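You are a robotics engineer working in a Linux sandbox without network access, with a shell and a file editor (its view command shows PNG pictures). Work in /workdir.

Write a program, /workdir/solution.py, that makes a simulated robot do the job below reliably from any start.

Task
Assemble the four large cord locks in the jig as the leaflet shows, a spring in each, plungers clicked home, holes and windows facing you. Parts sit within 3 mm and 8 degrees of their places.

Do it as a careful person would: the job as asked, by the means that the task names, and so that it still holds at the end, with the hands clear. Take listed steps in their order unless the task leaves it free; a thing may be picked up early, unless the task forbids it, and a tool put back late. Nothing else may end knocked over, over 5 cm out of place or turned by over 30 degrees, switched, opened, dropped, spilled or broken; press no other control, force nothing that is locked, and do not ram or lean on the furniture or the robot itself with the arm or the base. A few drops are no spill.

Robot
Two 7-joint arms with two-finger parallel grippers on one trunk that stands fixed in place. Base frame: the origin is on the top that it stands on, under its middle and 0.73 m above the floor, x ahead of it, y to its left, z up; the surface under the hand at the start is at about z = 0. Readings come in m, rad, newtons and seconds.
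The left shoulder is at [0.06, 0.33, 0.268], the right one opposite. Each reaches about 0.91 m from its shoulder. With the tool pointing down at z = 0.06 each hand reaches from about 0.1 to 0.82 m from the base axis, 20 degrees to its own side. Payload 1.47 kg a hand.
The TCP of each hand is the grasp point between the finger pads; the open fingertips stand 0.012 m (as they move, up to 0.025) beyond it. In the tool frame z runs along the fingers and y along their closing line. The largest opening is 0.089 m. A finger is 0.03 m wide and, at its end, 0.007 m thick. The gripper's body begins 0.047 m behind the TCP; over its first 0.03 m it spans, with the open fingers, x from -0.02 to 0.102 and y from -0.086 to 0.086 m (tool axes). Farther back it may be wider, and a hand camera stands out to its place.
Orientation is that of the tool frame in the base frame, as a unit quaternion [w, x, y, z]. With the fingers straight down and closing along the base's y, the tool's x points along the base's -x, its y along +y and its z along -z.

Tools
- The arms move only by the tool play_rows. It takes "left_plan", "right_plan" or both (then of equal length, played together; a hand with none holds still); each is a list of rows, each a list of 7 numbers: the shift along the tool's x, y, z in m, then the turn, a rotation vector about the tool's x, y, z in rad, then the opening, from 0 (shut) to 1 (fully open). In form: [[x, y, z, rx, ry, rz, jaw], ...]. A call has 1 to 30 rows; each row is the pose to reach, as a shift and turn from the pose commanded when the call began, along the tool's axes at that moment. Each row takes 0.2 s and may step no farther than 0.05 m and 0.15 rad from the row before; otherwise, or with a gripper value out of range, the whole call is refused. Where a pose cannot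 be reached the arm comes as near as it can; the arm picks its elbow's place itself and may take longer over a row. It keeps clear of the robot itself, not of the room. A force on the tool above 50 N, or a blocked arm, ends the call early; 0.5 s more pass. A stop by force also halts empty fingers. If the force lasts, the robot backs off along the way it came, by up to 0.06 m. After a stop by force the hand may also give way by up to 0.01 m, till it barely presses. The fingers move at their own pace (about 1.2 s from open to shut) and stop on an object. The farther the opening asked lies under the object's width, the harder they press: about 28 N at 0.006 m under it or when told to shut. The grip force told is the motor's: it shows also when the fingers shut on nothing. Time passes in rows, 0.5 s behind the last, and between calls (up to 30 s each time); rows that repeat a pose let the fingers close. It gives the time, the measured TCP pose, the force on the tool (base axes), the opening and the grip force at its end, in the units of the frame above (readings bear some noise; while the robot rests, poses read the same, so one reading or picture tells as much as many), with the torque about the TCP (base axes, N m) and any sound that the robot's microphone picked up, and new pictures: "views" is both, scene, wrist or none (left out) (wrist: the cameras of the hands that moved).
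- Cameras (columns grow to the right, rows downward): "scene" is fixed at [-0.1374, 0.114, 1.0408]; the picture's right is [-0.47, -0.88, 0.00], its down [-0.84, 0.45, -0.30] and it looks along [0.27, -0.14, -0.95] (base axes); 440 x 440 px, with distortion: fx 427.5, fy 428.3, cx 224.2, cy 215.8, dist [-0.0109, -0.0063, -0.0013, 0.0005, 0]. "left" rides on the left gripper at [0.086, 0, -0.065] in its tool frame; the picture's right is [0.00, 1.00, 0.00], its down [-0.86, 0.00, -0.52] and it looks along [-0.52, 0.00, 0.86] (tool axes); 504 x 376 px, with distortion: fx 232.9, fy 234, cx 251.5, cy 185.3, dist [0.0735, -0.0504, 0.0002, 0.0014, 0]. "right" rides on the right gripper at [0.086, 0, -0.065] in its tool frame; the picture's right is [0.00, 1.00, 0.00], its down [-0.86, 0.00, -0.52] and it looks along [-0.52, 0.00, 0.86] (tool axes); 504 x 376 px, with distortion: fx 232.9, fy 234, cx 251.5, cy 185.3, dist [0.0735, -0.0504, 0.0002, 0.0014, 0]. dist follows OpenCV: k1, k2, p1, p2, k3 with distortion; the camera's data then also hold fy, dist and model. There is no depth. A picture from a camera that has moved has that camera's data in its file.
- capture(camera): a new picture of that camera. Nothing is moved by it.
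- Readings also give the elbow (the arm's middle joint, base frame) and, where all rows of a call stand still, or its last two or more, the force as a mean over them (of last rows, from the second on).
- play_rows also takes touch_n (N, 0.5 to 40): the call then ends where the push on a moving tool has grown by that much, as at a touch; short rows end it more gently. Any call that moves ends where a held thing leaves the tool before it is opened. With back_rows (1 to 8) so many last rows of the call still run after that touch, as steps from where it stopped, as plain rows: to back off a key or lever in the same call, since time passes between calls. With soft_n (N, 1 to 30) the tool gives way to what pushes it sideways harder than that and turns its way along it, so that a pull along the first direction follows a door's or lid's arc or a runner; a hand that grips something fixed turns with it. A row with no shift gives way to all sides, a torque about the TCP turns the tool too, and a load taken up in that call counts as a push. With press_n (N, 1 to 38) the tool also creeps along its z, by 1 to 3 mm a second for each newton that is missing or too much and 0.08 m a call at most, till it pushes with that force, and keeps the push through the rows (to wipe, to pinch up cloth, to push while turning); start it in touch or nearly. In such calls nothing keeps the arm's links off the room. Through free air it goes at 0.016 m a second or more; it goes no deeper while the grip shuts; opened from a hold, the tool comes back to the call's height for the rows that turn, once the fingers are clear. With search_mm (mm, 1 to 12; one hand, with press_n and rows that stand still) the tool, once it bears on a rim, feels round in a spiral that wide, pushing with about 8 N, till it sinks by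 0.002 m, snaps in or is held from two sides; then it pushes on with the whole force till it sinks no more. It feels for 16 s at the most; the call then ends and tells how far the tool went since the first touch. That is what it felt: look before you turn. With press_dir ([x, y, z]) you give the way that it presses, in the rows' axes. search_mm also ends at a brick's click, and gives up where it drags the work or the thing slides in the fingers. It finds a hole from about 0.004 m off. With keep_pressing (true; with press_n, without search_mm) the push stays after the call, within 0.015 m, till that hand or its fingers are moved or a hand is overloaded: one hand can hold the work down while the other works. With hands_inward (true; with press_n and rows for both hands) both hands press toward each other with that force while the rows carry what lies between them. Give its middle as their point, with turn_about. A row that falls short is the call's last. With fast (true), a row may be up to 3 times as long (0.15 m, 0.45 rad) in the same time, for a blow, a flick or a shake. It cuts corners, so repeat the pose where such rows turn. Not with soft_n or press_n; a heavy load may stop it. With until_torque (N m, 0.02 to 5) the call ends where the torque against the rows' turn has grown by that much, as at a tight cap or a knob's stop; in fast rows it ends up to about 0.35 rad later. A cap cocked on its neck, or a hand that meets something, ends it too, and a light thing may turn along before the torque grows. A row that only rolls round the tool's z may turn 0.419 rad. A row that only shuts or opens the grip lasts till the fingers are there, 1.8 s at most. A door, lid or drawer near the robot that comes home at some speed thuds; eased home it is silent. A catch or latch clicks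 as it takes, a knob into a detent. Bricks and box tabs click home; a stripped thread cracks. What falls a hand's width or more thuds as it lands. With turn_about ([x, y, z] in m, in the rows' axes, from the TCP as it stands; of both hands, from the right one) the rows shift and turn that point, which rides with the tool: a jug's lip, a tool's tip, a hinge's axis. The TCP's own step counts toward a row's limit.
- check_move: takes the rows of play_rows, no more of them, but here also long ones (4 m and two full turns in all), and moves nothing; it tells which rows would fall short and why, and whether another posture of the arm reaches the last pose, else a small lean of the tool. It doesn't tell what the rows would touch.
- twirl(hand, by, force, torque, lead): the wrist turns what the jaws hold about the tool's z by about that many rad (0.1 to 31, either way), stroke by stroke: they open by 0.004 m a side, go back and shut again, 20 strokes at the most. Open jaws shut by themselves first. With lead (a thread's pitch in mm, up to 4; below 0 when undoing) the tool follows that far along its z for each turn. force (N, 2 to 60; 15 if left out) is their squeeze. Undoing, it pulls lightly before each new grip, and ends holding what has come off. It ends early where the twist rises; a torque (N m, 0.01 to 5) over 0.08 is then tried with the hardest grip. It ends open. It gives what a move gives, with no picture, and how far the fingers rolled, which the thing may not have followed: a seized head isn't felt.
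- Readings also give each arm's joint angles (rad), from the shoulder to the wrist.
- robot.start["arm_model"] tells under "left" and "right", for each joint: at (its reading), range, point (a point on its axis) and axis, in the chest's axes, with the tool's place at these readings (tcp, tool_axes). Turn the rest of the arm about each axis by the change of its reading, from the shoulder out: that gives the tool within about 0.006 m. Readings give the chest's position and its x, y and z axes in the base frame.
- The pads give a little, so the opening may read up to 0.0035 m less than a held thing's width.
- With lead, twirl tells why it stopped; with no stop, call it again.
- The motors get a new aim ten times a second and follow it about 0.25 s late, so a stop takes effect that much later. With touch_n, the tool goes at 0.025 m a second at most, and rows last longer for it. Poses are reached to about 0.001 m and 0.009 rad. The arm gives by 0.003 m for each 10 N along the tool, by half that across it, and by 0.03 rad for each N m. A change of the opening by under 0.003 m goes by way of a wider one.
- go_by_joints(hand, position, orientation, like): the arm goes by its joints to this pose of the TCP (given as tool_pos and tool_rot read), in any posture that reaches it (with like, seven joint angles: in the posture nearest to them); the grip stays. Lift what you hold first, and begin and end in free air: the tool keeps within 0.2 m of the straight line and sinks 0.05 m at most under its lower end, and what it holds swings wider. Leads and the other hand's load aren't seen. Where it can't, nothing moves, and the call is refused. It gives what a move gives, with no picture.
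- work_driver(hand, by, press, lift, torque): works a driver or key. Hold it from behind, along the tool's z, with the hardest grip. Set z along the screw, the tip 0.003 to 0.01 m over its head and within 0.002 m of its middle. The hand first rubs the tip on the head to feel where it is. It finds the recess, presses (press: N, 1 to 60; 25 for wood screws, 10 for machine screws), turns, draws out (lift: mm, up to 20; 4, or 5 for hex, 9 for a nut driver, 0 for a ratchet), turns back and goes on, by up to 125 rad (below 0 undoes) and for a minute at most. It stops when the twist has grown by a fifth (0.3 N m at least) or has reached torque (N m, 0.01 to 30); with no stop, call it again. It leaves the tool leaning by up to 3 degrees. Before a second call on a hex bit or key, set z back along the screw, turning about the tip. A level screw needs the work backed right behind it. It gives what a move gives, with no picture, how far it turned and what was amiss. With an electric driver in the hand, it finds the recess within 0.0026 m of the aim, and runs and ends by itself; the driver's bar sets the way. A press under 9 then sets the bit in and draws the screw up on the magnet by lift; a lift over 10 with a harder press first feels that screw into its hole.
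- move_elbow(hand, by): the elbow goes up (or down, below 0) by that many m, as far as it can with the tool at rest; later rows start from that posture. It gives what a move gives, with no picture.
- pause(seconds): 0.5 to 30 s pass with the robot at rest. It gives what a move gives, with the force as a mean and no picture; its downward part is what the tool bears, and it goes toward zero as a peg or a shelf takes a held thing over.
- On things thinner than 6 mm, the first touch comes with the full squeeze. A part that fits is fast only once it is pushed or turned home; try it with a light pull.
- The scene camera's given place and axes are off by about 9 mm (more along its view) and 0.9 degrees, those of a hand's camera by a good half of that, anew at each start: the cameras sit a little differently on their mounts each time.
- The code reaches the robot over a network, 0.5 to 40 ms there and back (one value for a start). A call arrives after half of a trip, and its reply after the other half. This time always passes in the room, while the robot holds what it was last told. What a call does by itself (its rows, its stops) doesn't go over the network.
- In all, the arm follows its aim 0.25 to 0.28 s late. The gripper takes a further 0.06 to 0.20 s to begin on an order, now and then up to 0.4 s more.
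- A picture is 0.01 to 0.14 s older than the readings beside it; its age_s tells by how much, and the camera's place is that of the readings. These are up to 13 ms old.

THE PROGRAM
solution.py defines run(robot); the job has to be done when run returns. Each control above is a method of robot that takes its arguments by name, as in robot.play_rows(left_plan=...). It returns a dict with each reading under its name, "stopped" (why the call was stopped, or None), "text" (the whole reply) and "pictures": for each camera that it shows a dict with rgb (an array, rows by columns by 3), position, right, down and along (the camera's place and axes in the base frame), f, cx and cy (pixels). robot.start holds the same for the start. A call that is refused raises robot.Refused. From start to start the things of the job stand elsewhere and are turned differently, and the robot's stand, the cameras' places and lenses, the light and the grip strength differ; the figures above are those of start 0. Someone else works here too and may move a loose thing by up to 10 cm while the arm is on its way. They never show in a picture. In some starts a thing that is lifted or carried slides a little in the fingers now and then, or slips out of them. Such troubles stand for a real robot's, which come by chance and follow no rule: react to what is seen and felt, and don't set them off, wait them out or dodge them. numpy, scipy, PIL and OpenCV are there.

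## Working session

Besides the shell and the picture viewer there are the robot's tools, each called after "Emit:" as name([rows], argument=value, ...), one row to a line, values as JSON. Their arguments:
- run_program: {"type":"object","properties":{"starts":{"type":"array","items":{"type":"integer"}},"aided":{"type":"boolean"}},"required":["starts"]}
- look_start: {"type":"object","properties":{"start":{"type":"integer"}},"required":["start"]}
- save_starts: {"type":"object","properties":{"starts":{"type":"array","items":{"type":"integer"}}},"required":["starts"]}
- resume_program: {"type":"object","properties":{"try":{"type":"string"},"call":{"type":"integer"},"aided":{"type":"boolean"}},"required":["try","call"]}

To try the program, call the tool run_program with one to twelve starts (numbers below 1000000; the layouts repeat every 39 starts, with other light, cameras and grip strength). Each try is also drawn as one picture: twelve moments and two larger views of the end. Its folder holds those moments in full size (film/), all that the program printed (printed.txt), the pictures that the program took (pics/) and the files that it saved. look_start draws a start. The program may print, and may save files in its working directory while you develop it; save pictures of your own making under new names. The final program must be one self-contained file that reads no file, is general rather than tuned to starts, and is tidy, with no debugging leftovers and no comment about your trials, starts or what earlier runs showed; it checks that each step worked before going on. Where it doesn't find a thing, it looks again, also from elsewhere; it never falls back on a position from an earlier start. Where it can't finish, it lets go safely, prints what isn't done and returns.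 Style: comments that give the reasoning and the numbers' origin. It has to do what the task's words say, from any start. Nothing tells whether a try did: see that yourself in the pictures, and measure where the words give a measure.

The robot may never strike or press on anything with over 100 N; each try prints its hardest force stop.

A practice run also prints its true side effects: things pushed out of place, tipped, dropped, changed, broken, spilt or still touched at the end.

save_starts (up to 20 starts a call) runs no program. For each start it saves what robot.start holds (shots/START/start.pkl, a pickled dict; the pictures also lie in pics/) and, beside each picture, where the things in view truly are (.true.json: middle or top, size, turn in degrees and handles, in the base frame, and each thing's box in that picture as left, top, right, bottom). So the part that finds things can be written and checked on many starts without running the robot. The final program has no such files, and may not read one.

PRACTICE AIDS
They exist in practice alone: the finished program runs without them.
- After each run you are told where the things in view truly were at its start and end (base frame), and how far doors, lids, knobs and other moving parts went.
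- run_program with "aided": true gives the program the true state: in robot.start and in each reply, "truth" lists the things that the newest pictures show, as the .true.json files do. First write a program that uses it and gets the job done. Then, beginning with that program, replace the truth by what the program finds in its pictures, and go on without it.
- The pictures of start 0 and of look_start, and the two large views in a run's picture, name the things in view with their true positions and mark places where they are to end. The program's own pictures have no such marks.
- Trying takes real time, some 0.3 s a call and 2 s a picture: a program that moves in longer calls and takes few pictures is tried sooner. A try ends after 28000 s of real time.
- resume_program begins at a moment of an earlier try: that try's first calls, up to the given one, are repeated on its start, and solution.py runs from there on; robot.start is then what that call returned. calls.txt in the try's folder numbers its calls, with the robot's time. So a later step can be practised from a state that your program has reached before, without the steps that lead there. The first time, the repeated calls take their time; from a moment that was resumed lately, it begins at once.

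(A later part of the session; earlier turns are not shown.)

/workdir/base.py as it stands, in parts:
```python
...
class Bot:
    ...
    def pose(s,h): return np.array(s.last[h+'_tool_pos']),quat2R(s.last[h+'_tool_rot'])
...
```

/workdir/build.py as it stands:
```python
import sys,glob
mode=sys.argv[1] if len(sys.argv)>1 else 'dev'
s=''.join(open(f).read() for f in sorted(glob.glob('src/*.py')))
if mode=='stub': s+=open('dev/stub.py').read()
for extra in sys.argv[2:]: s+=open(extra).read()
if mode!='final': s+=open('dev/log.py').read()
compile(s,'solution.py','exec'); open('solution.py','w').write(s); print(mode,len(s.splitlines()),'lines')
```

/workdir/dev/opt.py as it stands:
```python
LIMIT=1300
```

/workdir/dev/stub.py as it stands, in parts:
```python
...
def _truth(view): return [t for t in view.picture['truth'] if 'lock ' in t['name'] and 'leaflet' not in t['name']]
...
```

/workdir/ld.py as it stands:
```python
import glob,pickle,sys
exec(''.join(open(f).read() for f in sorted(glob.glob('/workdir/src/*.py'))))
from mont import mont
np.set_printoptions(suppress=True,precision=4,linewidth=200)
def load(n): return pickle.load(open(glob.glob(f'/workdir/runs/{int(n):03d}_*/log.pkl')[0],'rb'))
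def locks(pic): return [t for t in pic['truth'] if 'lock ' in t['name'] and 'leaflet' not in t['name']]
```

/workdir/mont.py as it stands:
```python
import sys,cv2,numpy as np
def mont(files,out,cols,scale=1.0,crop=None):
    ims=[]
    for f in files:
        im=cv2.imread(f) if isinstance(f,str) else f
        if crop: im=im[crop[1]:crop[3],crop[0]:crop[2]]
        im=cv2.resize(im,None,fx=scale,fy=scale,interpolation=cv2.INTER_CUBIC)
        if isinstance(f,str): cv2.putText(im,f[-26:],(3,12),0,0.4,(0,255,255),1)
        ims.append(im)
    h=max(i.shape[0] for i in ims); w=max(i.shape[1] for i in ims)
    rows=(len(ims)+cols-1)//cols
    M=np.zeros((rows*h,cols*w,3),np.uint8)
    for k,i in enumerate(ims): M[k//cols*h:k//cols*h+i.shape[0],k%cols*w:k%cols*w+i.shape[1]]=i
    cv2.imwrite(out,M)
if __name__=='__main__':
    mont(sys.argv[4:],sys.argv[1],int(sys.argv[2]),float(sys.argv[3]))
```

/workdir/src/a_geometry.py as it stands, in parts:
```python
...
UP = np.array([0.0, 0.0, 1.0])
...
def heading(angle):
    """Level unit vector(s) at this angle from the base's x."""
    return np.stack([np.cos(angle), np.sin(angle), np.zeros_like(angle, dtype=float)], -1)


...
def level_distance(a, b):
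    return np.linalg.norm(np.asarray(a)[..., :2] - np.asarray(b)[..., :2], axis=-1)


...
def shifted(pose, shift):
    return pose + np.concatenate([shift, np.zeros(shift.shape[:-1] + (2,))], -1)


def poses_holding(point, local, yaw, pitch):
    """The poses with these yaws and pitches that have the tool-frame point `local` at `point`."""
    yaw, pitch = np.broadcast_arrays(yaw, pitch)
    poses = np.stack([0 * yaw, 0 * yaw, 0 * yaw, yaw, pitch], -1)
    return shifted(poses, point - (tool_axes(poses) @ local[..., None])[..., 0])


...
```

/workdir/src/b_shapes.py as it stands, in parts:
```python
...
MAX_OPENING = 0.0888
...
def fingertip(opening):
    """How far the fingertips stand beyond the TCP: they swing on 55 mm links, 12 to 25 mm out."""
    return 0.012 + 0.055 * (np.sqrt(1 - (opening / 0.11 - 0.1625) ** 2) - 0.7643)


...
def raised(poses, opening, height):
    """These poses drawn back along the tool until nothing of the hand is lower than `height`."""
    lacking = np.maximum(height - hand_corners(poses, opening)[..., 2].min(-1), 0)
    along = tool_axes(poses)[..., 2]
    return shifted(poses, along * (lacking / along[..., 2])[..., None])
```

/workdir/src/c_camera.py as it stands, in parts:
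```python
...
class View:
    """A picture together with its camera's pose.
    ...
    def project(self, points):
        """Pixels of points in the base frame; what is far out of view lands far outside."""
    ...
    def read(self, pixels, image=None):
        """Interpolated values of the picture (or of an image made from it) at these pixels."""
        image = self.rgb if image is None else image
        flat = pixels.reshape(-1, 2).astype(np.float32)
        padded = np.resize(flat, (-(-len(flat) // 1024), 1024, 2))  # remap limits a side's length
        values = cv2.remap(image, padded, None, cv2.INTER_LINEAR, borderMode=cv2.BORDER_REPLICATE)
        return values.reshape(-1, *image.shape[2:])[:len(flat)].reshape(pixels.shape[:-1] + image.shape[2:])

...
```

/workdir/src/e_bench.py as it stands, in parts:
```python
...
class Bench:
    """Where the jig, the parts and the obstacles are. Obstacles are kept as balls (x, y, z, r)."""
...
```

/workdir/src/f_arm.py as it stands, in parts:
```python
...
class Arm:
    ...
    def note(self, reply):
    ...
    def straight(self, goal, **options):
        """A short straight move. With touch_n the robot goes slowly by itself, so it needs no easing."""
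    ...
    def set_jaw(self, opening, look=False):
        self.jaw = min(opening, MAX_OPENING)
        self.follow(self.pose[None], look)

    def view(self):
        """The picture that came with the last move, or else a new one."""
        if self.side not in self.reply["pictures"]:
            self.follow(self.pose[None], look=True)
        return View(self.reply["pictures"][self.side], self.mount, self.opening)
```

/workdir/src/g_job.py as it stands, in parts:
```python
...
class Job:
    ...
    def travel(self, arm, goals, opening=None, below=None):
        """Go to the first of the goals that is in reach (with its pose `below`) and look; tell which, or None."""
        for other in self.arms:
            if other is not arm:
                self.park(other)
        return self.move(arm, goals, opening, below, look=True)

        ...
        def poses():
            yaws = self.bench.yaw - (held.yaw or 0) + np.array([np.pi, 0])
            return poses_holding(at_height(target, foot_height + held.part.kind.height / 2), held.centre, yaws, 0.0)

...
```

```bash
cd /workdir && grep -A14 "^226 \|^227 " runs/011_start41/printed.txt | cut -c1-330 | head -24; echo; grep -A12 "^15[67] " runs/011_start60/printed.txt | cut -c1-330|head -20; echo; grep -A22 "^7[6] " runs/011_start54/printed.txt | cut -c1-330; grep -h "heard" runs/011_*/printed.txt | sed 's/.*heard/heard/' | sort | uniq -c
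```

```text
226 [534+1.4] click_plunger/fetch/pick/close_on/set_jaw t412 l 1 [273.7  -6.7  37.2] [87.1  0.4] o 0.0147 F [-0.1, -0.2, 0.8] 
228 [536+8.4] click_plunger/bring_over/travel/move t417 l 26 [316.7 144.1  78.2] [160.4   0.1] o 0.0147 F [-0.1, -0.8, 0.8] 
     #72 spring [0.315, 0.144, 0.026] y34 t39 tool[-2.4  0.9 52.2]; shell [0.315, 0.145, 0.026] y-90 t0 tool[-2.8 -0.1 52.2]; plunger [0.314, 0.145, 0.05] y-90 t0 tool[-3.7  0.3 28.2] held[-2.6 -0.  27.1]
     yaw in hand 20.0 -> 19.6
229 [544+1.3] click_plunger/straight t418 l 2 [315.6 144.2  68.5] [160.3  -0. ] o 0.0147 F [0.5, -1.2, 0.5] 
230 [545+2.1] click_plunger/straight t420 l 2 [316.8 144.   66.6] [160.4  -0. ] o 0.0147 F [-0.4, 0.3, 1.3] {'stopped': 'stopped in row 2 (left hand): the force on the tool changed by as much as was asked; the c'}
231 [547+2.2] click_plunger/let_go/set_jaw t421 l 1 [316.2 144.   65.6] [160.4  -0. ] o 0.0225 F [-0.1, -0.6, 0.2] 
232 [550+3.2] click_plunger/look_at_nest/straight t422 l 6 [316.4 143.5  79.7] [160.4  -0. ] o 0.0365 F [0.0, 0.8, 0.2] 
     #73 shell [0.315, 0.146, 0.026] y-89 t0; plunger [0.317, 0.147, 0.041] y-70 t20 
234 [553+6.1] click_plunger/fetch/inspect/travel/move t428 l 19 [434.4  -0.2  57.8] [105.2  38.1] o 0.0445 F [-0.4, -0.2, -0.1] 
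     #74 plunger [0.443, -0.03, 0.01] y-43 t0 
     spot black plunger [ 0.443 -0.03   0.01 ]
236 [560+5.0] click_plunger/fetch/inspect/travel/move t434 l 24 [449.3 -21.2  58.6] [47.1 25.5] o 0.0445 F [-0.7, 0.0, -0.1] 
     #75 plunger [0.443, -0.03, 0.01] y-43 t0 
     spot black plunger [ 0.443 -0.03   0.01 ]

156 [426+2.1] click_plunger/fetch/pick/close_on/set_jaw t326 l 1 [216.1 142.9  36.4] [153.1   0.2] o 0.0142 F [1.0, 0.1, 0.7] 
158 [429+8.3] click_plunger/bring_over/travel/move t332 l 26 [263.  342.8  76.3] [-179.8    0.1] o 0.0142 F [-0.1, -0.2, 0.5] 
     #54 shell [0.265, 0.344, 0.026] y-90 t0 tool[ 0.9 -1.1 50.2]; spring [0.267, 0.344, 0.024] y169 t25 tool[ 2.9 -1.1 52.2]; plunger [0.265, 0.343, 0.05] y91 t0 tool[ 0.8 -0.1 26.2] held[ 0.9 -0.  26.3]
     yaw in hand 0.0 -> 0.8
159 [437+1.2] click_plunger/straight t333 l 2 [263.  342.4  68.9] [179.4   0.1] o 0.0142 F [-0.2, 0.0, -0.1] 
160 [438+1.7] click_plunger/straight t334 l 2 [262.8 343.1  64.3] [179.4   0. ] o 0.0142 F [0.5, 0.7, 1.8] {'stopped': 'stopped in row 2 (left hand): the force on the tool changed by as much as was asked; the c', 'heard': 'snap'}
161 [440+1.0] click_plunger/let_go/set_jaw t335 l 1 [262.1 342.2  64.2] [178.9   0. ] o 0.0226 F [0.1, 0.3, 0.2] {'heard': 'pop'}
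162 [441+2.1] click_plunger/look_at_nest/straight t336 l 6 [261.8 342.7  79.3] [178.9  -0. ] o 0.0363 F [0.5, 0.9, -0.6] 
     #55 shell [0.265, 0.344, 0.026] y-92 t0; spring [0.267, 0.344, 0.024] y164 t25; plunger [0.264, 0.343, 0.04] y90 t6 
164 [443+4.5] click_plunger/fetch/inspect/travel/move t342 l 22 [166.5 368.7  58.9] [-150.3   38.1] o 0.0442 F [-0.4, -0.6, 0.4] 
     #56 plunger [0.194, 0.384, 0.01] y94 t0 
     spot black plunger [0.194 0.384 0.01 ]
166 [448+3.8] click_plunger/fetch/inspect/travel/move t346 l 20 [182.3 383.1  58.9] [-176.1   25.3] o 0.0442 F [-0.3, 0.0, -0.4] 

76 [186+4.3] seat_shell/fetch/inspect/travel/move t151 l 15 [ 62.7 527.2  58.2] [-129.8   38. ] o 0.0578 F [0.7, 1.1, -0.3] 
     #21 shell [0.084, 0.55, 0.011] y140 t0 
     spot black shell [0.084 0.55  0.011]
78 [191+5.5] seat_shell/fetch/pick/travel/move t156 l 21 [ 83.8 550.   55.4] [-129.9   -0. ] o 0.0352 F [0.2, -0.1, 0.1] 
     #22 shell [0.084, 0.55, 0.011] y140 t0 
79 [196+1.6] seat_shell/fetch/pick/close_on/straight t157 l 5 [ 82.2 551.4  31.1] [-129.9   -0. ] o 0.0352 F [0.2, -0.1, -1.3] 
80 [198+1.4] seat_shell/fetch/pick/close_on/set_jaw t158 l 1 [ 82.2 551.2  31. ] [-129.9   -0. ] o 0.0267 F [-0.2, -0.1, -0.1] 
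82 [199+6.0] seat_shell/bring_over/travel/move t162 l 29 [222.7 466.   88.7] [-157.9    0.3] o 0.0235 F [0.6, 0.5, -0.7] {'stopped': 'stopped in row 15 (left hand): the held thing left the tool; the commanded pose is now the'}
     #23 spring [0.207, 0.455, 0.007] y124 t0 tool[-17.8   4.1  81.7] held[ 1.   0.  19.9]
setback: the left arm was stopped on its way
83 [205+1.2] let_go/set_jaw t163 l 1 [223.1 466.6  88.3] [-157.7    0.2] o 0.0364 F [-1.0, 0.0, -0.5] 
85 [207+3.2] seat_shell/fetch/find/look_somewhere_new/travel/move t165 l 8 [192.7 438.7 139.4] [-140.5   -0.4] o 0.0882 F [0.1, 0.3, -0.3] 
     #24  
     spot steel spring [0.207 0.455 0.007]
     spot black shell [0.16  0.518 0.011]
     spot steel spring [0.227 0.405 0.007]
     spot black plunger [0.317 0.327 0.01 ]
87 [210+4.6] seat_shell/fetch/inspect/travel/move t169 l 16 [137.5 495.7  56.7] [-134.6   37.8] o 0.0581 F [-0.1, 0.2, -0.4] 
     #25 shell [0.16, 0.518, 0.011] y163 t0 
     spot steel spring [0.207 0.455 0.007]
     spot black shell [0.16  0.518 0.011]
89 [215+5.7] seat_shell/fetch/pick/travel/move t174 l 22 [158.6 519.4  53.9] [-106.9   -0.1] o 0.0361 F [-0.5, -0.5, 0.2] 
     #26 shell [0.16, 0.518, 0.011] y163 t0 
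      1 heard': 'pop'}
      8 heard': 'snap'}
```

```bash
cd /workdir && cat >> ld.py <<'E'
def loads(name): return pickle.load(open(f'/workdir/runs/{name}/log.pkl','rb'))
def crop(v,c,half,size=200,gamma=0.7,flip=True):
    p=v.project(np.array(c,float)); h=half*v.focal[0]/np.linalg.norm(np.array(c)-v.place); g=np.linspace(-h,h,size)
    X,Y=np.meshgrid(g,g); im=cv2.remap(v.rgb,(p[0]+X).astype('f4'),(p[1]+Y).astype('f4'),cv2.INTER_CUBIC)
    im=(255*(np.clip(im,0,255)/255)**gamma).astype('uint8')[...,::-1]
    return np.ascontiguousarray(im[::-1,::-1] if flip else im)
def label(im,t): cv2.putText(im,str(t),(2,12),0,0.42,(0,0,255),1); return im
E
cat > s2.py <<'E'
from ld import *
I=[]
for r in('010_start47','011_start41','011_start60','011_start55','011_start62','010_start61'):
    for i,e in enumerate(loads(r)):
        if e['tag']=='drop_spring/travel/move':
            v=View(e['pic']); c=e['jig'][0]+(2.5-e['nest'])*0.05*heading(e['jig'][1]+np.pi/2)+0.028*UP
            t=[t for t in locks(e['pic']) if 'spring' in t['name'] and level_distance(t['centre'],c)<0.01]
            I.append(label(crop(v,c,0.02,280,0.5),f"{r[-2:]} #{i} n{e['n']} {t and (t[0]['tilt'],t[0]['centre'][2])}"))
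mont(I,'v/a.png',6)
E
python s2.py
```

```text
(no output)
```

View /workdir/v/a.png

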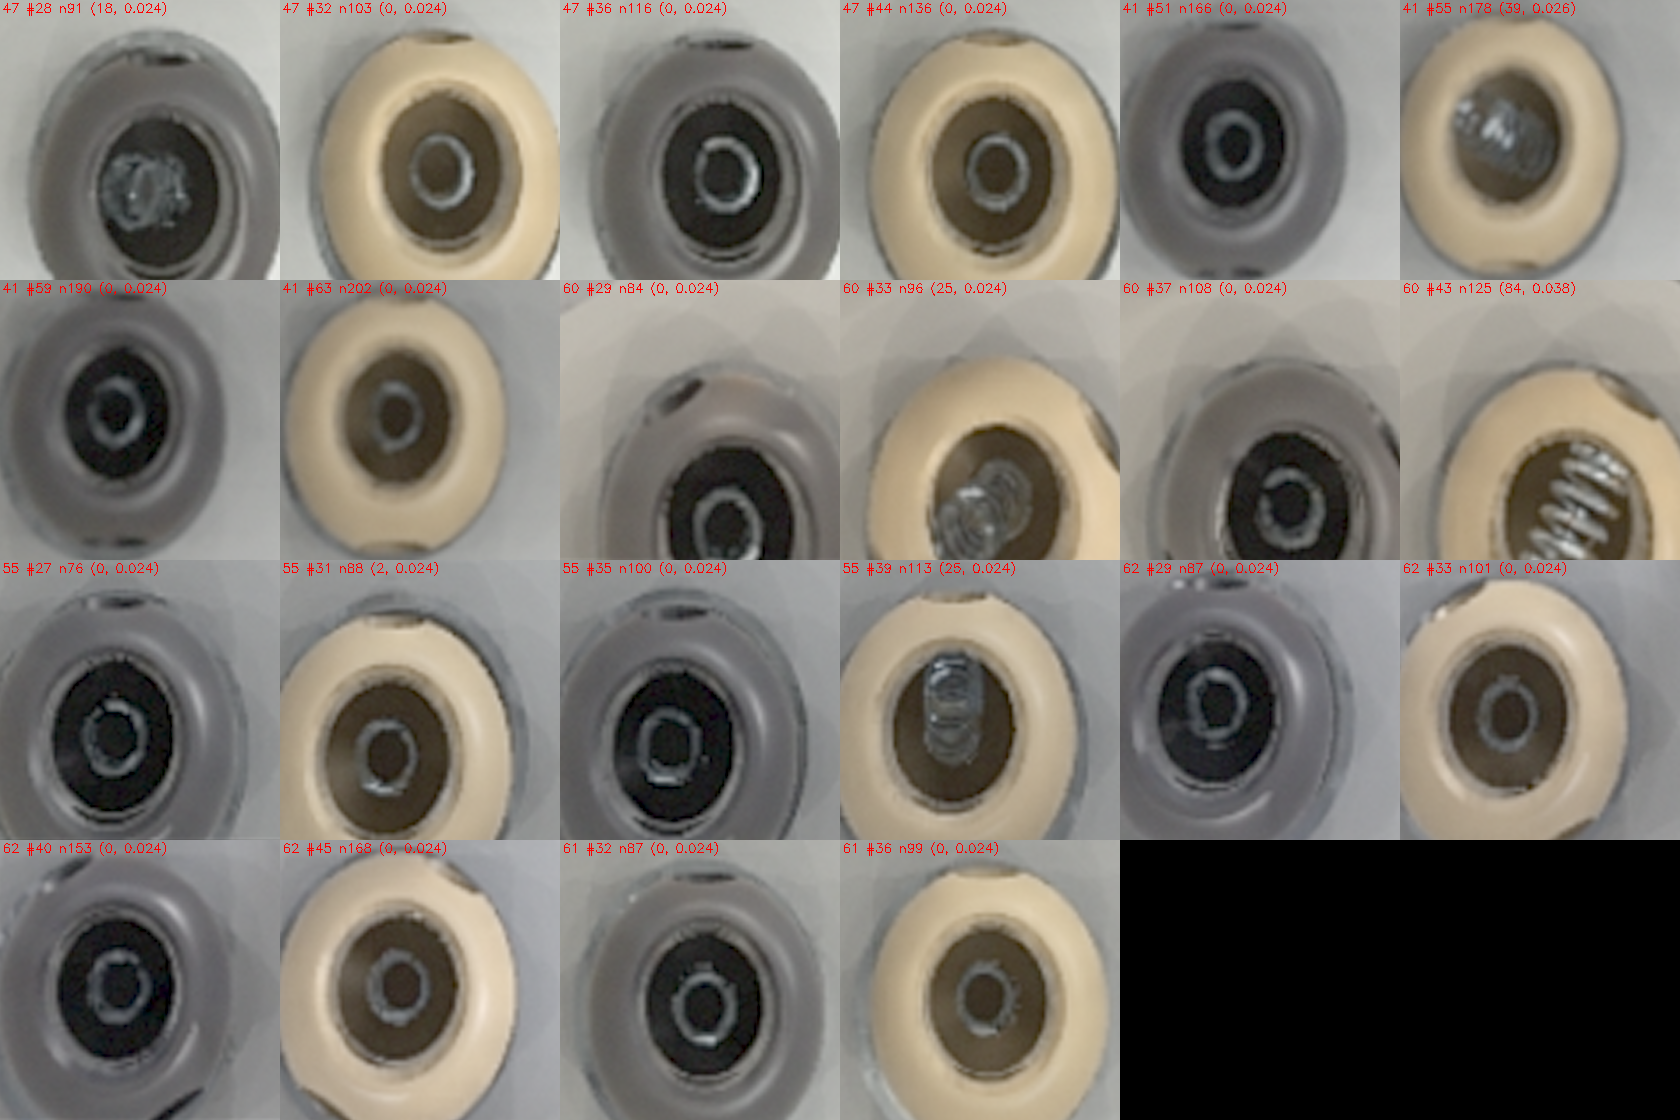

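```bash
cd /workdir
sed -n 1,3p runs/011_start41/calls.txt | cut -c1-200; wc -l runs/011_start41/calls.txt; grep -n "^178 \|^177 " runs/011_start41/printed.txt | cut -c1-150; grep "^17[5-9]" runs/011_start41/calls.txt | cut -c1-150; grep "^9[4-7]" runs/011_start60/calls.txt | cut -c1-150
cat > dev/x_rock.py <<'E'

def show(job, tag):
    arm = job.main; v = arm.view()
    print('>>>', tag, [(t['name'][-6:], t['centre'], t['tilt']) for t in _truth(v) if level_distance(t['centre'], v.tool_place) < 0.03])
def run(robot):
    job = Job(robot); job.bench = bench = Bench(np.array(JIG), 0.0); job.main = arm = job.arms[0]; arm.mount = np.zeros(6)
    nest = bench.nests[NEST - 1]
    g = poses_holding(nest.centre + 0.030 * UP, np.array([0, 0, fingertip(0.028) - 0.005]), np.array([np.pi]), 0.0)
    job.travel(arm, raised(g, 0.036, 0.05), 0.036)
    arm.straight(g[0]); arm.set_jaw(0.023, look=True); show(job, 'gripped')
    arm.straight(shifted(g[0], 0.06 * UP), look=True); show(job, 'lifted')
    j = arm.jaw / MAX_OPENING
    def rows(R, **k):
        rep = robot.play_rows(left_plan=[[*r, j] for r in R], views='wrist', **k); arm.note(rep)
    for amp in (0.01, 0.025, 0.05):
        rows([[s * amp, 0, 0, 0, 0, 0] for s in (1, -1, 1, -1, 1, -1, 0, 0)] + [[0, s * amp, 0, 0, 0, 0] for s in (1, -1, 1, -1, 1, -1, 0, 0)], fast=True); show(job, f'shake {amp}')
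    for A in (0.3, 0.5, 0.7):
        t = np.linspace(0, 1, 29); a = A * np.minimum(1, np.minimum(t, 1 - t) * 7); ph = t * 2.4 * np.pi
        rows(np.c_[0 * t, 0 * t, 0 * t, a * np.cos(ph), a * np.sin(ph), 0 * t].tolist(), fast=True); show(job, f'swirl {A}')
E
echo "JIG=(0.315,0.12,0); NEST=2" > dev/opt.py; python build.py stub dev/opt.py dev/x_rock.py
```

```text
1 3.5 s check_move
2 7.2 s play_rows
3 10.9 s play_rows
263 runs/011_start41/calls.txt
235:178 [428+3.1] drop_spring/travel/move t318 l 13 [228.6 144.   81.6] [179.9  -0.1] o 0.015 F [-0.6, -0.1, -0.9] 
175 314.1 s play_rows
176 315.2 s play_rows
177 315.2 s check_move
178 318.4 s play_rows
179 318.4 s check_move
94 204.4 s play_rows
95 204.5 s check_move
96 208.8 s play_rows
97 208.9 s check_move
stub 1105 lines
```

Emit:
resume_program(try="011_start41", call=178, aided=true)

```text
start 41: the program ran to its end; ended at 356 s after 11 calls; force stops 0; side effects: big shell is still touched; picture: runs/012_start41/film.png
truly, at the start (base frame, m): large lock shell middle [0.293, 0.426, 0.011], turned -126.0 degrees; lock spring middle [0.381, 0.028, 0.007], turned -29.0 degrees; large lock shell middle [0.175, 0.318, 0.011], turned 93.0 degrees; lock spring middle [0.275, 0.033, 0.007], turned -46.0 degrees; large lock shell middle [0.269, 0.079, 0.011], turned -98.0 degrees; lock spring middle [0.419, 0.288, 0.007], turned -13.0 degrees; large lock shell middle [0.159, 0.199, 0.011], turned -155.0 degrees; lock spring middle [0.259, -0.035, 0.007], turned -127.0 degrees; large lock plunger middle [0.443, -0.03, 0.01], turned -43.0 degrees; large lock plunger middle [0.275, -0.004, 0.01], turned -163.0 degrees; large lock plunger middle [0.355, 0.16, 0.01], turned 65.0 degrees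; large lock plunger middle [0.226, 0.003, 0.01], turned 58.0 degrees; cord lock leaflet middle [0.604, 0.12, 0.133], turned -90.0 degrees; spring block middle [0.41, 0.12, 0.006], turned -90.0 degrees; cord spool middle [0.625, -0.15, 0.038], turned -160.0 degrees; stock carton middle [0.635, 0.403, 0.147], turned -85.0 degrees
truly, at the end (base frame, m): large lock shell middle [0.315, 0.095, 0.026], turned 90.0 degrees; lock spring middle [0.315, 0.146, 0.084], turned 163.0 degrees; large lock shell middle [0.315, 0.047, 0.026], turned 91.0 degrees; lock spring middle [0.315, 0.196, 0.024], turned -38.0 degrees; large lock shell middle [0.315, 0.196, 0.026], turned -90.0 degrees; lock spring middle [0.419, 0.288, 0.007], turned -13.0 degrees; large lock shell middle [0.315, 0.145, 0.087], turned -90.0 degrees; lock spring middle [0.259, -0.035, 0.007], turned -127.0 degrees; large lock plunger middle [0.443, -0.03, 0.01], turned -43.0 degrees; large lock plunger middle [0.275, -0.004, 0.01], turned -163.0 degrees; large lock plunger middle [0.355, 0.16, 0.01], turned 65.0 degrees; large lock plunger middle [0.226, 0.003, 0.01], turned 58.0 degrees; spring block middle [0.41, 0.12, 0.006], turned -90.0 degrees; cord lock leaflet middle [0.604, 0.12, 0.133], turned -90.0 degrees; red buckle body middle [0.253, -0.342, 0.006], turned -80.0 degrees; black buckle body middle [0.344, -0.342, 0.007], turned -82.0 degrees
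2 [0+4.1] travel/move t321 l 13 [313.5 146.   74.1] [179.9   0.1] o 0.0362 F [-0.8, 0.3, 0.4] 
     #0 spring [0.314, 0.144, 0.024] y39 t0; shell [0.315, 0.145, 0.026] y-90 t0 
3 [4+1.8] straight t323 l 6 [313.7 145.3  49.5] [179.9   0.1] o 0.0362 F [-0.6, -0.5, -0.4] 
4 [6+3.6] set_jaw t324 l 1 [313.7 145.3  49.5] [179.9   0.1] o 0.0269 F [-0.4, 0.4, 0.1] 
     #1 spring [0.315, 0.145, 0.024] y39 t1; shell [0.315, 0.145, 0.026] y-90 t1 
>>> gripped [('spring', [0.315, 0.145, 0.024], 1), (' shell', [0.315, 0.145, 0.026], 1)]
5 [10+4.8] straight t326 l 6 [314.  146.5 109.4] [179.9   0.1] o 0.0269 F [-0.1, -0.8, 0.2] 
     #2 spring [0.315, 0.146, 0.084] y39 t1; shell [0.315, 0.146, 0.086] y-90 t1 
>>> lifted [('spring', [0.315, 0.146, 0.084], 1), (' shell', [0.315, 0.146, 0.086], 1)]
6 [15+9.5] rows t330 l 16 [315.1 144.9 110.2] [-180.     0.1] o 0.0269 F [0.9, 0.8, -0.1] 
     #3 spring [0.316, 0.145, 0.084] y39 t1; shell [0.316, 0.145, 0.087] y-90 t1 
>>> shake 0.01 [('spring', [0.316, 0.145, 0.084], 1), (' shell', [0.316, 0.145, 0.087], 1)]
7 [24+10.1] rows t334 l 16 [312.7 144.6 110.3] [179.8   0.2] o 0.0269 F [-0.4, -0.2, -0.1] 
     #4 spring [0.313, 0.145, 0.084] y64 t1; shell [0.314, 0.144, 0.087] y-90 t1 
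>>> shake 0.025 [('spring', [0.313, 0.145, 0.084], 1), (' shell', [0.314, 0.144, 0.087], 1)]
8 [34+11.7] rows t337 l 16 [312.6 145.3 108.4] [179.7   0.2] o 0.0269 F [-0.7, 0.5, 0.2] 
     #5 spring [0.314, 0.145, 0.083] y106 t1; shell [0.313, 0.145, 0.086] y-90 t1 
>>> shake 0.05 [('spring', [0.314, 0.145, 0.083], 1), (' shell', [0.313, 0.145, 0.086], 1)]
9 [46+18.6] rows t344 l 29 [313.  145.6 108.8] [179.7   0.2] o 0.0269 F [-0.1, -0.9, -0.1] 
     #6 spring [0.314, 0.146, 0.083] y106 t1; shell [0.314, 0.145, 0.086] y-90 t1 
>>> swirl 0.3 [('spring', [0.314, 0.146, 0.083], 1), (' shell', [0.314, 0.145, 0.086], 1)]
10 [65+15.3] rows t350 l 29 [314.2 144.5 109.8] [179.8   0.1] o 0.0269 F [-0.2, 0.7, 0.3] 
     #7 spring [0.315, 0.144, 0.084] y115 t1; shell [0.315, 0.144, 0.087] y-90 t1 
>>> swirl 0.5 [('spring', [0.315, 0.144, 0.084], 1), (' shell', [0.315, 0.144, 0.087], 1)]
11 [80+16.6] rows t356 l 29 [313.8 145.5 110.1] [179.5  -0.1] o 0.0269 F [0.3, 0.2, 0.3] 
     #8 spring [0.315, 0.146, 0.084] y163 t1; shell [0.315, 0.145, 0.087] y-90 t1 
>>> swirl 0.7 [('spring', [0.315, 0.146, 0.084], 1), (' shell', [0.315, 0.145, 0.087], 1)]
```

```bash
cd /workdir && grep "^7[0-6] " runs/011_start55/printed.txt | cut -c1-200
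cat > dev/x_rock.py <<'E'

def show(job, tag):
    arm = job.main; v = arm.view()
    T = [(t['name'][-6:], t['centre'], t['tilt']) for t in _truth(v) if level_distance(t['centre'], job.bench.nests[NEST - 1].centre) < 0.02]
    print('>>>', tag, T); return max([t[2] for t in T if t[0] == 'spring'], default=99)
def run(robot):
    job = Job(robot); job.bench = bench = Bench(np.array(JIG), 0.0); job.main = arm = job.arms[0]; arm.mount = np.zeros(6)
    nest = bench.nests[NEST - 1]; arm.jaw = 0.005
    p = arm.pose.copy(); p[:3] += OFF; p[2] = 0.063
    arm.straight(p); arm.set_jaw(0.015); arm.straight(shifted(p, 0.015 * UP), look=True)
    if show(job, 'dropped') < 8: return
    g = poses_holding(nest.centre + 0.030 * UP, np.array([0, 0, fingertip(0.028) - 0.005]), np.array([np.pi]), 0.0)
    job.travel(arm, raised(g, 0.036, 0.05), 0.036)
    arm.straight(g[0]); arm.set_jaw(0.023, look=True); show(job, 'gripped')
    arm.straight(shifted(g[0], 0.04 * UP), look=True); show(job, 'lifted')
    j = arm.jaw / MAX_OPENING
    def rows(R, **k):
        rep = robot.play_rows(left_plan=[[*r, j] for r in R], views='wrist', **k); arm.note(rep)
    for A in (0.3, 0.5):
        t = np.linspace(0, 1, 29); a = A * np.minimum(1, np.minimum(t, 1 - t) * 7); ph = t * 2.4 * np.pi
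        rows(np.c_[0 * t, 0 * t, 0 * t, a * np.cos(ph), a * np.sin(ph), 0 * t].tolist(), fast=True)
        if show(job, f'swirl {A}') < 8: return
    for amp in (0.01, 0.025, 0.05):
        rows([[s * amp, 0, 0, 0, 0, 0] for s in (1, -1, 1, -1, 1, -1, 0, 0)] + [[0, s * amp, 0, 0, 0, 0] for s in (1, -1, 1, -1, 1, -1, 0, 0)], fast=True)
        if show(job, f'shake {amp}') < 8: return
E
echo "JIG=(0.265,0.07,0); NEST=1; OFF=(-0.0015,0.002,0)" > dev/opt.py; python build.py stub dev/opt.py dev/x_rock.py
```

```text
71 [189+6.2] drop_spring/bring_over/travel/move t153 l 20 [285.9 109.   87.7] [103.1   0. ] o 0.007 F [-0.6, 0.7, -0.1] 
72 [195+6.9] drop_spring/bring_over/travel/move t158 l 20 [263.8 143.   73.9] [179.9  -0. ] o 0.007 F [0.1, 0.7, -0.4] 
73 [202+2.0] drop_spring/straight t159 l 3 [264.5 143.1  62.2] [179.8  -0. ] o 0.007 F [0.7, -0.3, 0.6] 
74 [204+1.8] drop_spring/let_go/set_jaw t160 l 1 [264.5 143.1  62.5] [179.8  -0. ] o 0.0147 F [0.9, 0.1, 0.4] 
76 [206+4.3] drop_spring/travel/move t163 l 13 [177.7 144.5  81.3] [179.8  -0. ] o 0.0147 F [0.1, 0.7, -0.8] 
stub 1111 lines
```

Emit:
resume_program(try="011_start55", call=72, aided=true)

```text
start 55: the program ran to its end; ended at 162 s after 3 calls; force stops 0; side effects: none; picture: runs/013_start55/film.png
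truly, at the start (base frame, m): large lock shell middle [0.131, 0.083, 0.011], turned 60.0 degrees; lock spring middle [0.34, 0.393, 0.007], turned -5.0 degrees; large lock shell middle [0.245, 0.247, 0.011], turned -19.0 degrees; lock spring middle [0.216, 0.038, 0.007], turned 82.0 degrees; large lock shell middle [0.338, 0.296, 0.011], turned -45.0 degrees; lock spring middle [0.307, 0.184, 0.007], turned 45.0 degrees; large lock shell middle [0.21, 0.081, 0.011], turned -27.0 degrees; lock spring middle [0.313, 0.061, 0.007], turned 1.0 degrees; large lock plunger middle [0.382, -0.046, 0.01], turned 109.0 degrees; large lock plunger middle [0.301, 0.118, 0.01], turned 78.0 degrees; large lock plunger middle [0.068, -0.118, 0.01], turned 3.0 degrees; large lock plunger middle [0.231, -0.102, 0.01], turned -17.0 degrees; stock carton middle [0.585, 0.353, 0.147], turned -85.0 degrees; cord lock leaflet middle [0.554, 0.07, 0.133], turned -90.0 degrees; stock carton middle [0.585, 0.347, 0.105], turned -89.0 degrees; stock carton middle [0.585, 0.353, 0.063], turned -93.0 degrees
truly, at the end (base frame, m): large lock shell middle [0.265, 0.144, 0.026], turned 90.0 degrees; large lock shell middle [0.266, 0.093, 0.027], turned -90.0 degrees; lock spring middle [0.216, 0.038, 0.007], turned 82.0 degrees; large lock shell middle [0.265, 0.043, 0.026], turned -89.0 degrees; lock spring middle [0.307, 0.184, 0.007], turned 45.0 degrees; large lock shell middle [0.263, -0.006, 0.027], turned -90.0 degrees; lock spring middle [0.265, 0.144, 0.024], turned 165.0 degrees; large lock plunger middle [0.382, -0.046, 0.01], turned 109.0 degrees; large lock plunger middle [0.301, 0.118, 0.01], turned 78.0 degrees; large lock plunger middle [0.068, -0.118, 0.01], turned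 3.0 degrees; large lock plunger middle [0.231, -0.102, 0.01], turned -17.0 degrees; spring block middle [0.36, 0.07, 0.006], turned -90.0 degrees; cord lock leaflet middle [0.554, 0.07, 0.133], turned -90.0 degrees; black buckle body middle [0.294, -0.392, 0.007], turned -82.0 degrees; buckle leaflet middle [0.554, -0.63, 0.133], turned -90.0 degrees; red buckle body middle [0.203, -0.392, 0.006], turned -80.0 degrees
1 [0+2.3] straight t160 l 6 [262.4 145.1  62.9] [179.9   0.1] o 0.0073 F [0.6, 1.1, 0.0] 
2 [2+1.5] set_jaw t161 l 1 [262.4 145.1  62.9] [179.9   0.1] o 0.0151 F [0.9, 0.3, 0.0] 
3 [4+2.7] straight t162 l 6 [262.7 144.9  77.8] [179.9   0.1] o 0.0151 F [-0.6, 0.0, -0.1] 
     #0 shell [0.265, 0.144, 0.026] y90 t0; spring [0.265, 0.144, 0.024] y165 t0 
>>> dropped [(' shell', [0.265, 0.144, 0.026], 0), ('spring', [0.265, 0.144, 0.024], 0)]
```

```bash
cd /workdir && sed -i 's/p\[2\] = 0.063/p[2] = 0.066; p = poses_holding(p[:3] - 0.025 * UP, np.array([0, 0, 0.025]), p[3], TILT * DEG)/' dev/x_rock.py && echo "JIG=(0.265,0.07,0); NEST=1; OFF=(0.0,0.0,0); TILT=15" > dev/opt.py; python build.py stub dev/opt.py dev/x_rock.py
```

```text
stub 1111 lines
```

Emit:
resume_program(try="011_start55", call=72, aided=true)

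```text
start 55: the program ran to its end; ended at 163 s after 3 calls; force stops 0; side effects: none; picture: runs/014_start55/film.png
truly, at the start (base frame, m): large lock shell middle [0.131, 0.083, 0.011], turned 60.0 degrees; lock spring middle [0.34, 0.393, 0.007], turned -5.0 degrees; large lock shell middle [0.245, 0.247, 0.011], turned -19.0 degrees; lock spring middle [0.216, 0.038, 0.007], turned 82.0 degrees; large lock shell middle [0.338, 0.296, 0.011], turned -45.0 degrees; lock spring middle [0.307, 0.184, 0.007], turned 45.0 degrees; large lock shell middle [0.21, 0.081, 0.011], turned -27.0 degrees; lock spring middle [0.313, 0.061, 0.007], turned 1.0 degrees; large lock plunger middle [0.382, -0.046, 0.01], turned 109.0 degrees; large lock plunger middle [0.301, 0.118, 0.01], turned 78.0 degrees; large lock plunger middle [0.068, -0.118, 0.01], turned 3.0 degrees; large lock plunger middle [0.231, -0.102, 0.01], turned -17.0 degrees; stock carton middle [0.585, 0.353, 0.147], turned -85.0 degrees; cord lock leaflet middle [0.554, 0.07, 0.133], turned -90.0 degrees; stock carton middle [0.585, 0.347, 0.105], turned -89.0 degrees; stock carton middle [0.585, 0.353, 0.063], turned -93.0 degrees
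truly, at the end (base frame, m): large lock shell middle [0.265, 0.144, 0.026], turned 90.0 degrees; large lock shell middle [0.266, 0.093, 0.027], turned -90.0 degrees; lock spring middle [0.216, 0.038, 0.007], turned 82.0 degrees; large lock shell middle [0.265, 0.043, 0.026], turned -89.0 degrees; lock spring middle [0.307, 0.184, 0.007], turned 45.0 degrees; large lock shell middle [0.263, -0.006, 0.027], turned -90.0 degrees; lock spring middle [0.264, 0.144, 0.024], turned -162.0 degrees; large lock plunger middle [0.382, -0.046, 0.01], turned 109.0 degrees; large lock plunger middle [0.301, 0.118, 0.01], turned 78.0 degrees; large lock plunger middle [0.068, -0.118, 0.01], turned 3.0 degrees; large lock plunger middle [0.231, -0.102, 0.01], turned -17.0 degrees; spring block middle [0.36, 0.07, 0.006], turned -90.0 degrees; cord lock leaflet middle [0.554, 0.07, 0.133], turned -90.0 degrees; black buckle body middle [0.294, -0.392, 0.007], turned -82.0 degrees; buckle leaflet middle [0.554, -0.63, 0.133], turned -90.0 degrees; red buckle body middle [0.203, -0.392, 0.006], turned -80.0 degrees
1 [0+2.8] straight t160 l 7 [270.7 143.4  65.2] [179.8  14.8] o 0.0073 F [-0.1, -1.3, -0.6] 
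2 [3+1.4] set_jaw t161 l 1 [270.7 143.4  65.2] [179.8  14.8] o 0.015 F [-0.1, 0.0, -0.5] 
3 [4+2.9] straight t163 l 6 [270.5 143.5  79.7] [179.8  14.8] o 0.015 F [-0.1, 0.5, -0.2] 
     #0 shell [0.265, 0.144, 0.026] y90 t0; spring [0.264, 0.144, 0.024] y-162 t0 
>>> dropped [(' shell', [0.265, 0.144, 0.026], 0), ('spring', [0.264, 0.144, 0.024], 0)]
```

```bash
cd /workdir && for r in 010_start47 011_start41 011_start60 011_start55 011_start62 010_start61; do echo == $r; grep -A7 "drop_spring/bring_over" runs/$r/printed.txt | grep -v "fetch\|spot\|REFUSED\|^--" | sed 's/.*drop_spring\///; s/F \[.*\] {.*/ STOP/; s/F \[.*//' | cut -c1-170; done | grep -v "travel/move t" | head -120
```

```text
== 010_start47
     #27 shell [0.267, 0.145, 0.026] y90 t0 tool[-11.4  -0.6  50. ]; spring [0.268, 0.145, 0.05] y-44 t0 tool[-10.4  -0.7  26. ] held[-11.3   0.   25.8]
straight t168 l 3 [277.5 145.9  62.5] [180.    0.1] o 0.0063 
let_go/set_jaw t170 l 1 [277.6 145.8  62.7] [-180.    0.] o 0.0151 
     #28  
     #29 spring [0.301, 0.266, 0.007] y-45 t0 
     #31 spring [0.264, 0.095, 0.049] y-45 t1 tool[ 0.3 -0.8 25.9]; shell [0.264, 0.095, 0.026] y-90 t0 tool[ 0.3 -0.8 48.9] held[-0.2  0.  25.8]
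straight t190 l 3 [263.7  95.2  63.3] [179.7  -0.1] o 0.0063 
let_go/set_jaw t191 l 1 [263.8  95.2  63.3] [179.7  -0.1] o 0.0151 
     #32  
     #33 spring [0.387, 0.341, 0.007] y-152 t0 
     #35 spring [0.266, 0.045, 0.05] y-82 t0 tool[ 0.2 -0.5 25.4]; shell [0.265, 0.045, 0.026] y90 t0 tool[-0.7 -0.5 49.4] held[-1.3 -0.  25.5]
straight t215 l 3 [264.2  46.3  62.6] [179.5   0.1] o 0.0068 
let_go/set_jaw t216 l 1 [264.2  46.3  62.7] [179.5   0.1] o 0.0154 
     #36  
     #37  
     #43 shell [0.264, -0.006, 0.026] y-92 t0 tool[ 0.2 -0.3 47. ]; spring [0.264, -0.006, 0.05] y-20 t0 tool[ 0.2 -0.4 23. ] held[-0.8 -0.  23.5]
straight t252 l 3 [265.   -5.7  62.3] [179.9   0. ] o 0.0069  STOP
let_go/set_jaw t253 l 1 [264.5  -6.2  62.4] [179.9   0.1] o 0.015 
     #44  
     #45 plunger [0.217, 0.123, 0.01] y-34 t0 
== 011_start41
     #50 spring [0.314, 0.195, 0.05] y-46 t0 tool[ 8.1  0.  24.9]; shell [0.315, 0.195, 0.026] y-89 t0 tool[ 9.2  0.  48.9] held[ 8.6  0.  25.1]
straight t292 l 3 [304.9 194.7  62.7] [179.9   0.2] o 0.0062 
let_go/set_jaw t293 l 1 [304.8 194.8  62.7] [179.9  -0.1] o 0.0153 
     #51  
     #52 spring [0.381, 0.028, 0.007] y-29 t0 
     #54 spring [0.314, 0.144, 0.049] y11 t0 tool[-1.3  0.1 26.1]; shell [0.315, 0.145, 0.026] y-90 t0 tool[-0.4 -0.9 49.1] held[-0.5 -0.  25.6]
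straight t314 l 3 [315.1 145.2  62.7] [179.9  -0.1] o 0.0069 
let_go/set_jaw t315 l 1 [315.1 145.2  62.7] [179.9  -0.1] o 0.015 
     #55  
     #56 spring [0.259, -0.035, 0.007] y-127 t0 
     #58 shell [0.315, 0.096, 0.026] y90 t0 tool[-0.6 -0.5 49.2]; spring [0.315, 0.096, 0.05] y-117 t0 tool[-0.6 -0.5 25.2] held[-0.   0.  25.3]
straight t336 l 3 [313.6  95.8  62.8] [-179.9   -0.1] o 0.0067 
let_go/set_jaw t337 l 1 [313.6  95.9  62.8] [-179.9   -0.1] o 0.015 
     #59  
     #60 spring [0.419, 0.288, 0.007] y-13 t0 
     #62 shell [0.315, 0.046, 0.026] y90 t0 tool[-1.5 -0.1 49.6]; spring [0.316, 0.046, 0.05] y-73 t0 tool[-0.5 -0.1 25.6] held[-0.6 -0.  25.8]
straight t359 l 3 [314.8  46.7  63.7] [-179.8    0. ] o 0.0065 
let_go/set_jaw t360 l 1 [314.8  46.6  63.6] [-179.8    0. ] o 0.0152 
     #63  
     #64 plunger [0.355, 0.16, 0.01] y65 t0 
== 011_start60
     #25 shell [0.265, 0.394, 0.026] y-90 t0 tool[-10.9  -0.   48.7] held[-11.6   0.   25.5]
setback: the steel spring is no longer in the fingers
72 [197+0.9] let_go/set_jaw t158 l 1 [274.7 394.1  74.9] [-179.9    0. ] o 0.015 
     #26 spring [0.373, 0.508, 0.007] y125 t0 
     #28 shell [0.265, 0.394, 0.026] y-90 t0 tool[ 1.  -0.3 49. ]; spring [0.264, 0.394, 0.049] y65 t0 tool[-0.  -0.3 26. ] held[ 0.6 -0.  25.5]
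straight t178 l 3 [263.7 394.   62.5] [180.    0.1] o 0.0065  STOP
let_go/set_jaw t179 l 1 [263.8 394.1  62.6] [-180.    0.] o 0.0154 
     #29  
     #30 spring [0.297, 0.084, 0.007] y92 t0 
     #32 shell [0.265, 0.343, 0.026] y-90 t1 tool[ 0.6 -0.2 47.2]; spring [0.264, 0.343, 0.049] y163 t1 tool[-0.5 -0.2 24.2] held[ 0.1 -0.  24.1]
straight t203 l 3 [262.9 343.4  62.4] [179.9   0. ] o 0.0067 
let_go/set_jaw t204 l 1 [262.9 343.4  62.5] [179.9   0. ] o 0.0152 
     #33  
     #34 spring [0.317, 0.135, 0.007] y10 t0 
     #36 shell [0.264, 0.295, 0.026] y90 t0 tool[ 1.7 -0.3 49.3]; spring [0.263, 0.295, 0.05] y-47 t0 tool[ 0.7 -0.3 25.3] held[ 0.6  0.  25.7]
straight t227 l 3 [261.3 294.8  62.6] [-179.9    0.1] o 0.0068  STOP
let_go/set_jaw t228 l 1 [261.3 294.8  62.8] [-179.9    0.1] o 0.0151 
     #37  
     #38  
     #42 spring [0.266, 0.244, 0.05] y-90 t90 tool[-12.2   0.6  22.1]; shell [0.265, 0.245, 0.026] y90 t0 tool[-13.4  -0.5  46.1] held[-12.9   0.   24. ]
straight t258 l 3 [276.4 245.4  62.5] [179.9  -0.2] o 0.0069  STOP
let_go/set_jaw t259 l 1 [276.5 245.3  62.7] [179.9  -0.2] o 0.0141 
     #43  
     #44 plunger [0.203, 0.312, 0.01] y77 t0 
== 011_start55
     #26 shell [0.265, 0.144, 0.026] y91 t0 tool[ 0.7 -0.  47.9]; spring [0.263, 0.143, 0.049] y-179 t0 tool[-1.3  1.  24.9] held[-0.6 -0.  25.2]
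straight t159 l 3 [264.5 143.1  62.2] [179.8  -0. ] o 0.007 
let_go/set_jaw t160 l 1 [264.5 143.1  62.5] [179.8  -0. ] o 0.0147 
     #27  
     #28 spring [0.216, 0.038, 0.007] y82 t0 
     #30 shell [0.267, 0.094, 0.027] y-91 t2 tool[ 1.5  0.2 47.5]; spring [0.266, 0.093, 0.049] y82 t0 tool[ 0.4  1.3 25.5] held[ 0.3  0.  25.5]
straight t182 l 3 [265.4  92.9  63. ] [-179.9    0.3] o 0.0066  STOP
let_go/set_jaw t184 l 1 [265.5  92.7  63.1] [-179.9    0.5] o 0.015 
     #31  
     #32 spring [0.307, 0.184, 0.007] y45 t0 
     #34 shell [0.266, 0.044, 0.026] y-90 t1 tool[-0.7  0.6 48.5]; spring [0.266, 0.043, 0.049] y15 t0 tool[-0.5  1.5 25.5] held[-0.5  0.  25.8]
straight t205 l 3 [265.6  43.1  62.5] [179.8  -0.3] o 0.0064  STOP
let_go/set_jaw t206 l 1 [265.9  43.4  62.8] [179.8  -0.3] o 0.0153 
     #35  
     #36 spring [0.34, 0.393, 0.007] y-5 t0 
     #38 spring [0.265, -0.007, 0.049] y-45 t0 tool[ 0.7  0.8 25.3]; shell [0.264, -0.006, 0.026] y-89 t1 tool[-0.2 -0.2 48.3] held[ 0.2 -0.  24.9]
straight t231 l 3 [263.9  -6.4  62.7] [-179.8    0.1] o 0.0062 
let_go/set_jaw t232 l 1 [263.8  -6.4  62.7] [-179.8    0.1] o 0.0153 
     #39  
     #40  
== 011_start62
     #28 shell [0.315, 0.443, 0.026] y90 t1 tool[-0.9 -0.5 48.1]; spring [0.315, 0.443, 0.049] y-113 t0 tool[-0.9 -0.5 25.1] held[-1.1  0.  25.4]
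straight t184 l 3 [317.1 443.7  62.2] [-179.8   -0. ] o 0.0069  STOP
let_go/set_jaw t186 l 1 [316.2 443.4  62.3] [-179.8   -0.2] o 0.0154 
     #29  
     #30 spring [0.477, 0.437, 0.007] y171 t0 
     #32 spring [0.315, 0.395, 0.048] y72 t1 tool[ 0.9 -0.2 25. ]; shell [0.315, 0.395, 0.026] y-91 t0 tool[ 0.9 -0.3 47. ] held[ 0.5  0.  24.6]
straight t210 l 3 [314.5 395.1  62.4] [180.   -0.1] o 0.0068  STOP
let_go/set_jaw t211 l 1 [314.4 395.1  62.5] [180.   -0.1] o 0.015 
     #33  
     #39 shell [0.315, 0.347, 0.026] y90 t1 tool[ 0.2  0.6 47.9]; spring [0.316, 0.348, 0.049] y-101 t1 tool[ 1.  -0.5 24.9] held[-0.1 -0.  25.1]
straight t275 l 3 [314.5 347.4  62.5] [179.9   0.2] o 0.0066 
let_go/set_jaw t276 l 1 [314.8 347.5  62.6] [179.9   0.2] o 0.0152 
     #40  
     #44 spring [0.314, 0.297, 0.049] y95 t1 tool[ 0.6 -0.2 25.3]; shell [0.315, 0.296, 0.026] y90 t0 tool[ 1.7  0.8 48.3] held[ 0.9  0.  25. ]
straight t303 l 3 [314.2 297.   62.3] [-180.    0.] o 0.0069 
let_go/set_jaw t304 l 1 [314.2 296.9  62.5] [-180.    0.] o 0.0149 
     #45  
== 010_start61
     #31 spring [0.479, -0.503, 0.049] y-130 t0 tool[ 1.1  0.7 24.5]; shell [0.481, -0.503, 0.026] y135 t0 tool[-0.4 -0.7 47.5] held[ 0.1 -0.  24.6]
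straight t164 r 3 [ 480.4 -503.1   63. ] [45.  -0.1] o 0.0067 
let_go/set_jaw t165 r 1 [ 480.  -502.8   63. ] [45.  -0.1] o 0.0153 
     #32  
     #33 spring [0.537, -0.391, 0.007] y-90 t0 
     #35 shell [0.447, -0.467, 0.026] y-45 t0 tool[-0.  -0.4 49.1]; spring [0.447, -0.466, 0.049] y-108 t0 tool[-0.8  0.3 26.1] held[ 0.1 -0.  25.3]
straight t185 r 3 [ 445.8 -467.3   62.7] [45.  0.] o 0.0068 
let_go/set_jaw t186 r 1 [ 445.8 -467.3   62.7] [45.  0.] o 0.015 
     #36  
     #37 spring [0.266, -0.394, 0.007] y110 t0 
```

```bash
cd /workdir && python - <<'E'
s=open('dev/x_rock.py').read()
a=s.index("    nest = bench.nests[NEST - 1]; arm.jaw"); b=s.index("    if show(job, 'dropped')")
s=s[:a]+"    nest = bench.nests[NEST - 1]\n"+s[b:]
open('dev/x_rock2.py','w').write(s)
E
echo "JIG=(0.265,0.32,0); NEST=2" > dev/opt.py; python build.py stub dev/opt.py dev/x_rock2.py
```

```text
stub 1109 lines
```

Emit:
resume_program(try="011_start60", call=96, aided=true)

```text
start 60: the program ran to its end; ended at 208 s after 0 calls; force stops 0; side effects: none; picture: runs/015_start60/film.png
truly, at the start (base frame, m): large lock shell middle [0.326, 0.422, 0.011], turned -18.0 degrees; lock spring middle [0.302, 0.293, 0.003], turned -137.0 degrees; large lock shell middle [0.279, 0.517, 0.011], turned -37.0 degrees; large lock shell middle [0.25, 0.586, 0.011], turned 169.0 degrees; lock spring middle [0.297, 0.084, 0.007], turned 92.0 degrees; large lock shell middle [0.413, 0.623, 0.011], turned -140.0 degrees; lock spring middle [0.317, 0.135, 0.007], turned 10.0 degrees; large lock plunger middle [0.194, 0.384, 0.01], turned 94.0 degrees; large lock plunger middle [0.402, 0.307, 0.01], turned 32.0 degrees; large lock plunger middle [0.203, 0.312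, 0.01], turned 77.0 degrees; large lock plunger middle [0.219, 0.144, 0.01], turned 63.0 degrees; cord spool middle [0.575, 0.05, 0.038], turned -160.0 degrees; yellow buckle body middle [0.294, -0.07, 0.006], turned -104.0 degrees; cord spool middle [0.555, -0.105, 0.038], turned -52.0 degrees; blue buckle body middle [0.376, -0.143, 0.006], turned -84.0 degrees; cord spool middle [0.615, -0.03, 0.038], turned -104.0 degrees
truly, at the end (base frame, m): large lock shell middle [0.265, 0.394, 0.026], turned -91.0 degrees; lock spring middle [0.3, 0.293, 0.003], turned -90.0 degrees; large lock shell middle [0.265, 0.346, 0.026], turned -90.0 degrees; large lock shell middle [0.265, 0.293, 0.026], turned 90.0 degrees; lock spring middle [0.265, 0.346, 0.024], turned 156.0 degrees; large lock shell middle [0.264, 0.245, 0.026], turned 90.0 degrees; lock spring middle [0.317, 0.135, 0.007], turned 10.0 degrees; large lock plunger middle [0.194, 0.384, 0.01], turned 94.0 degrees; large lock plunger middle [0.402, 0.307, 0.01], turned 32.0 degrees; large lock plunger middle [0.203, 0.312, 0.01], turned 77.0 degrees; large lock plunger middle [0.219, 0.144, 0.01], turned 63.0 degrees; spring block middle [0.36, 0.32, 0.006], turned -90.0 degrees; cord lock leaflet middle [0.554, 0.32, 0.133], turned -90.0 degrees; yellow buckle body middle [0.294, -0.07, 0.006], turned -104.0 degrees; buckle leaflet middle [0.554, -0.38, 0.133], turned -90.0 degrees; black buckle body middle [0.294, -0.142, 0.007], turned -82.0 degrees
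>>> dropped [(' shell', [0.265, 0.346, 0.026], 0), ('spring', [0.265, 0.346, 0.024], 0)]
```

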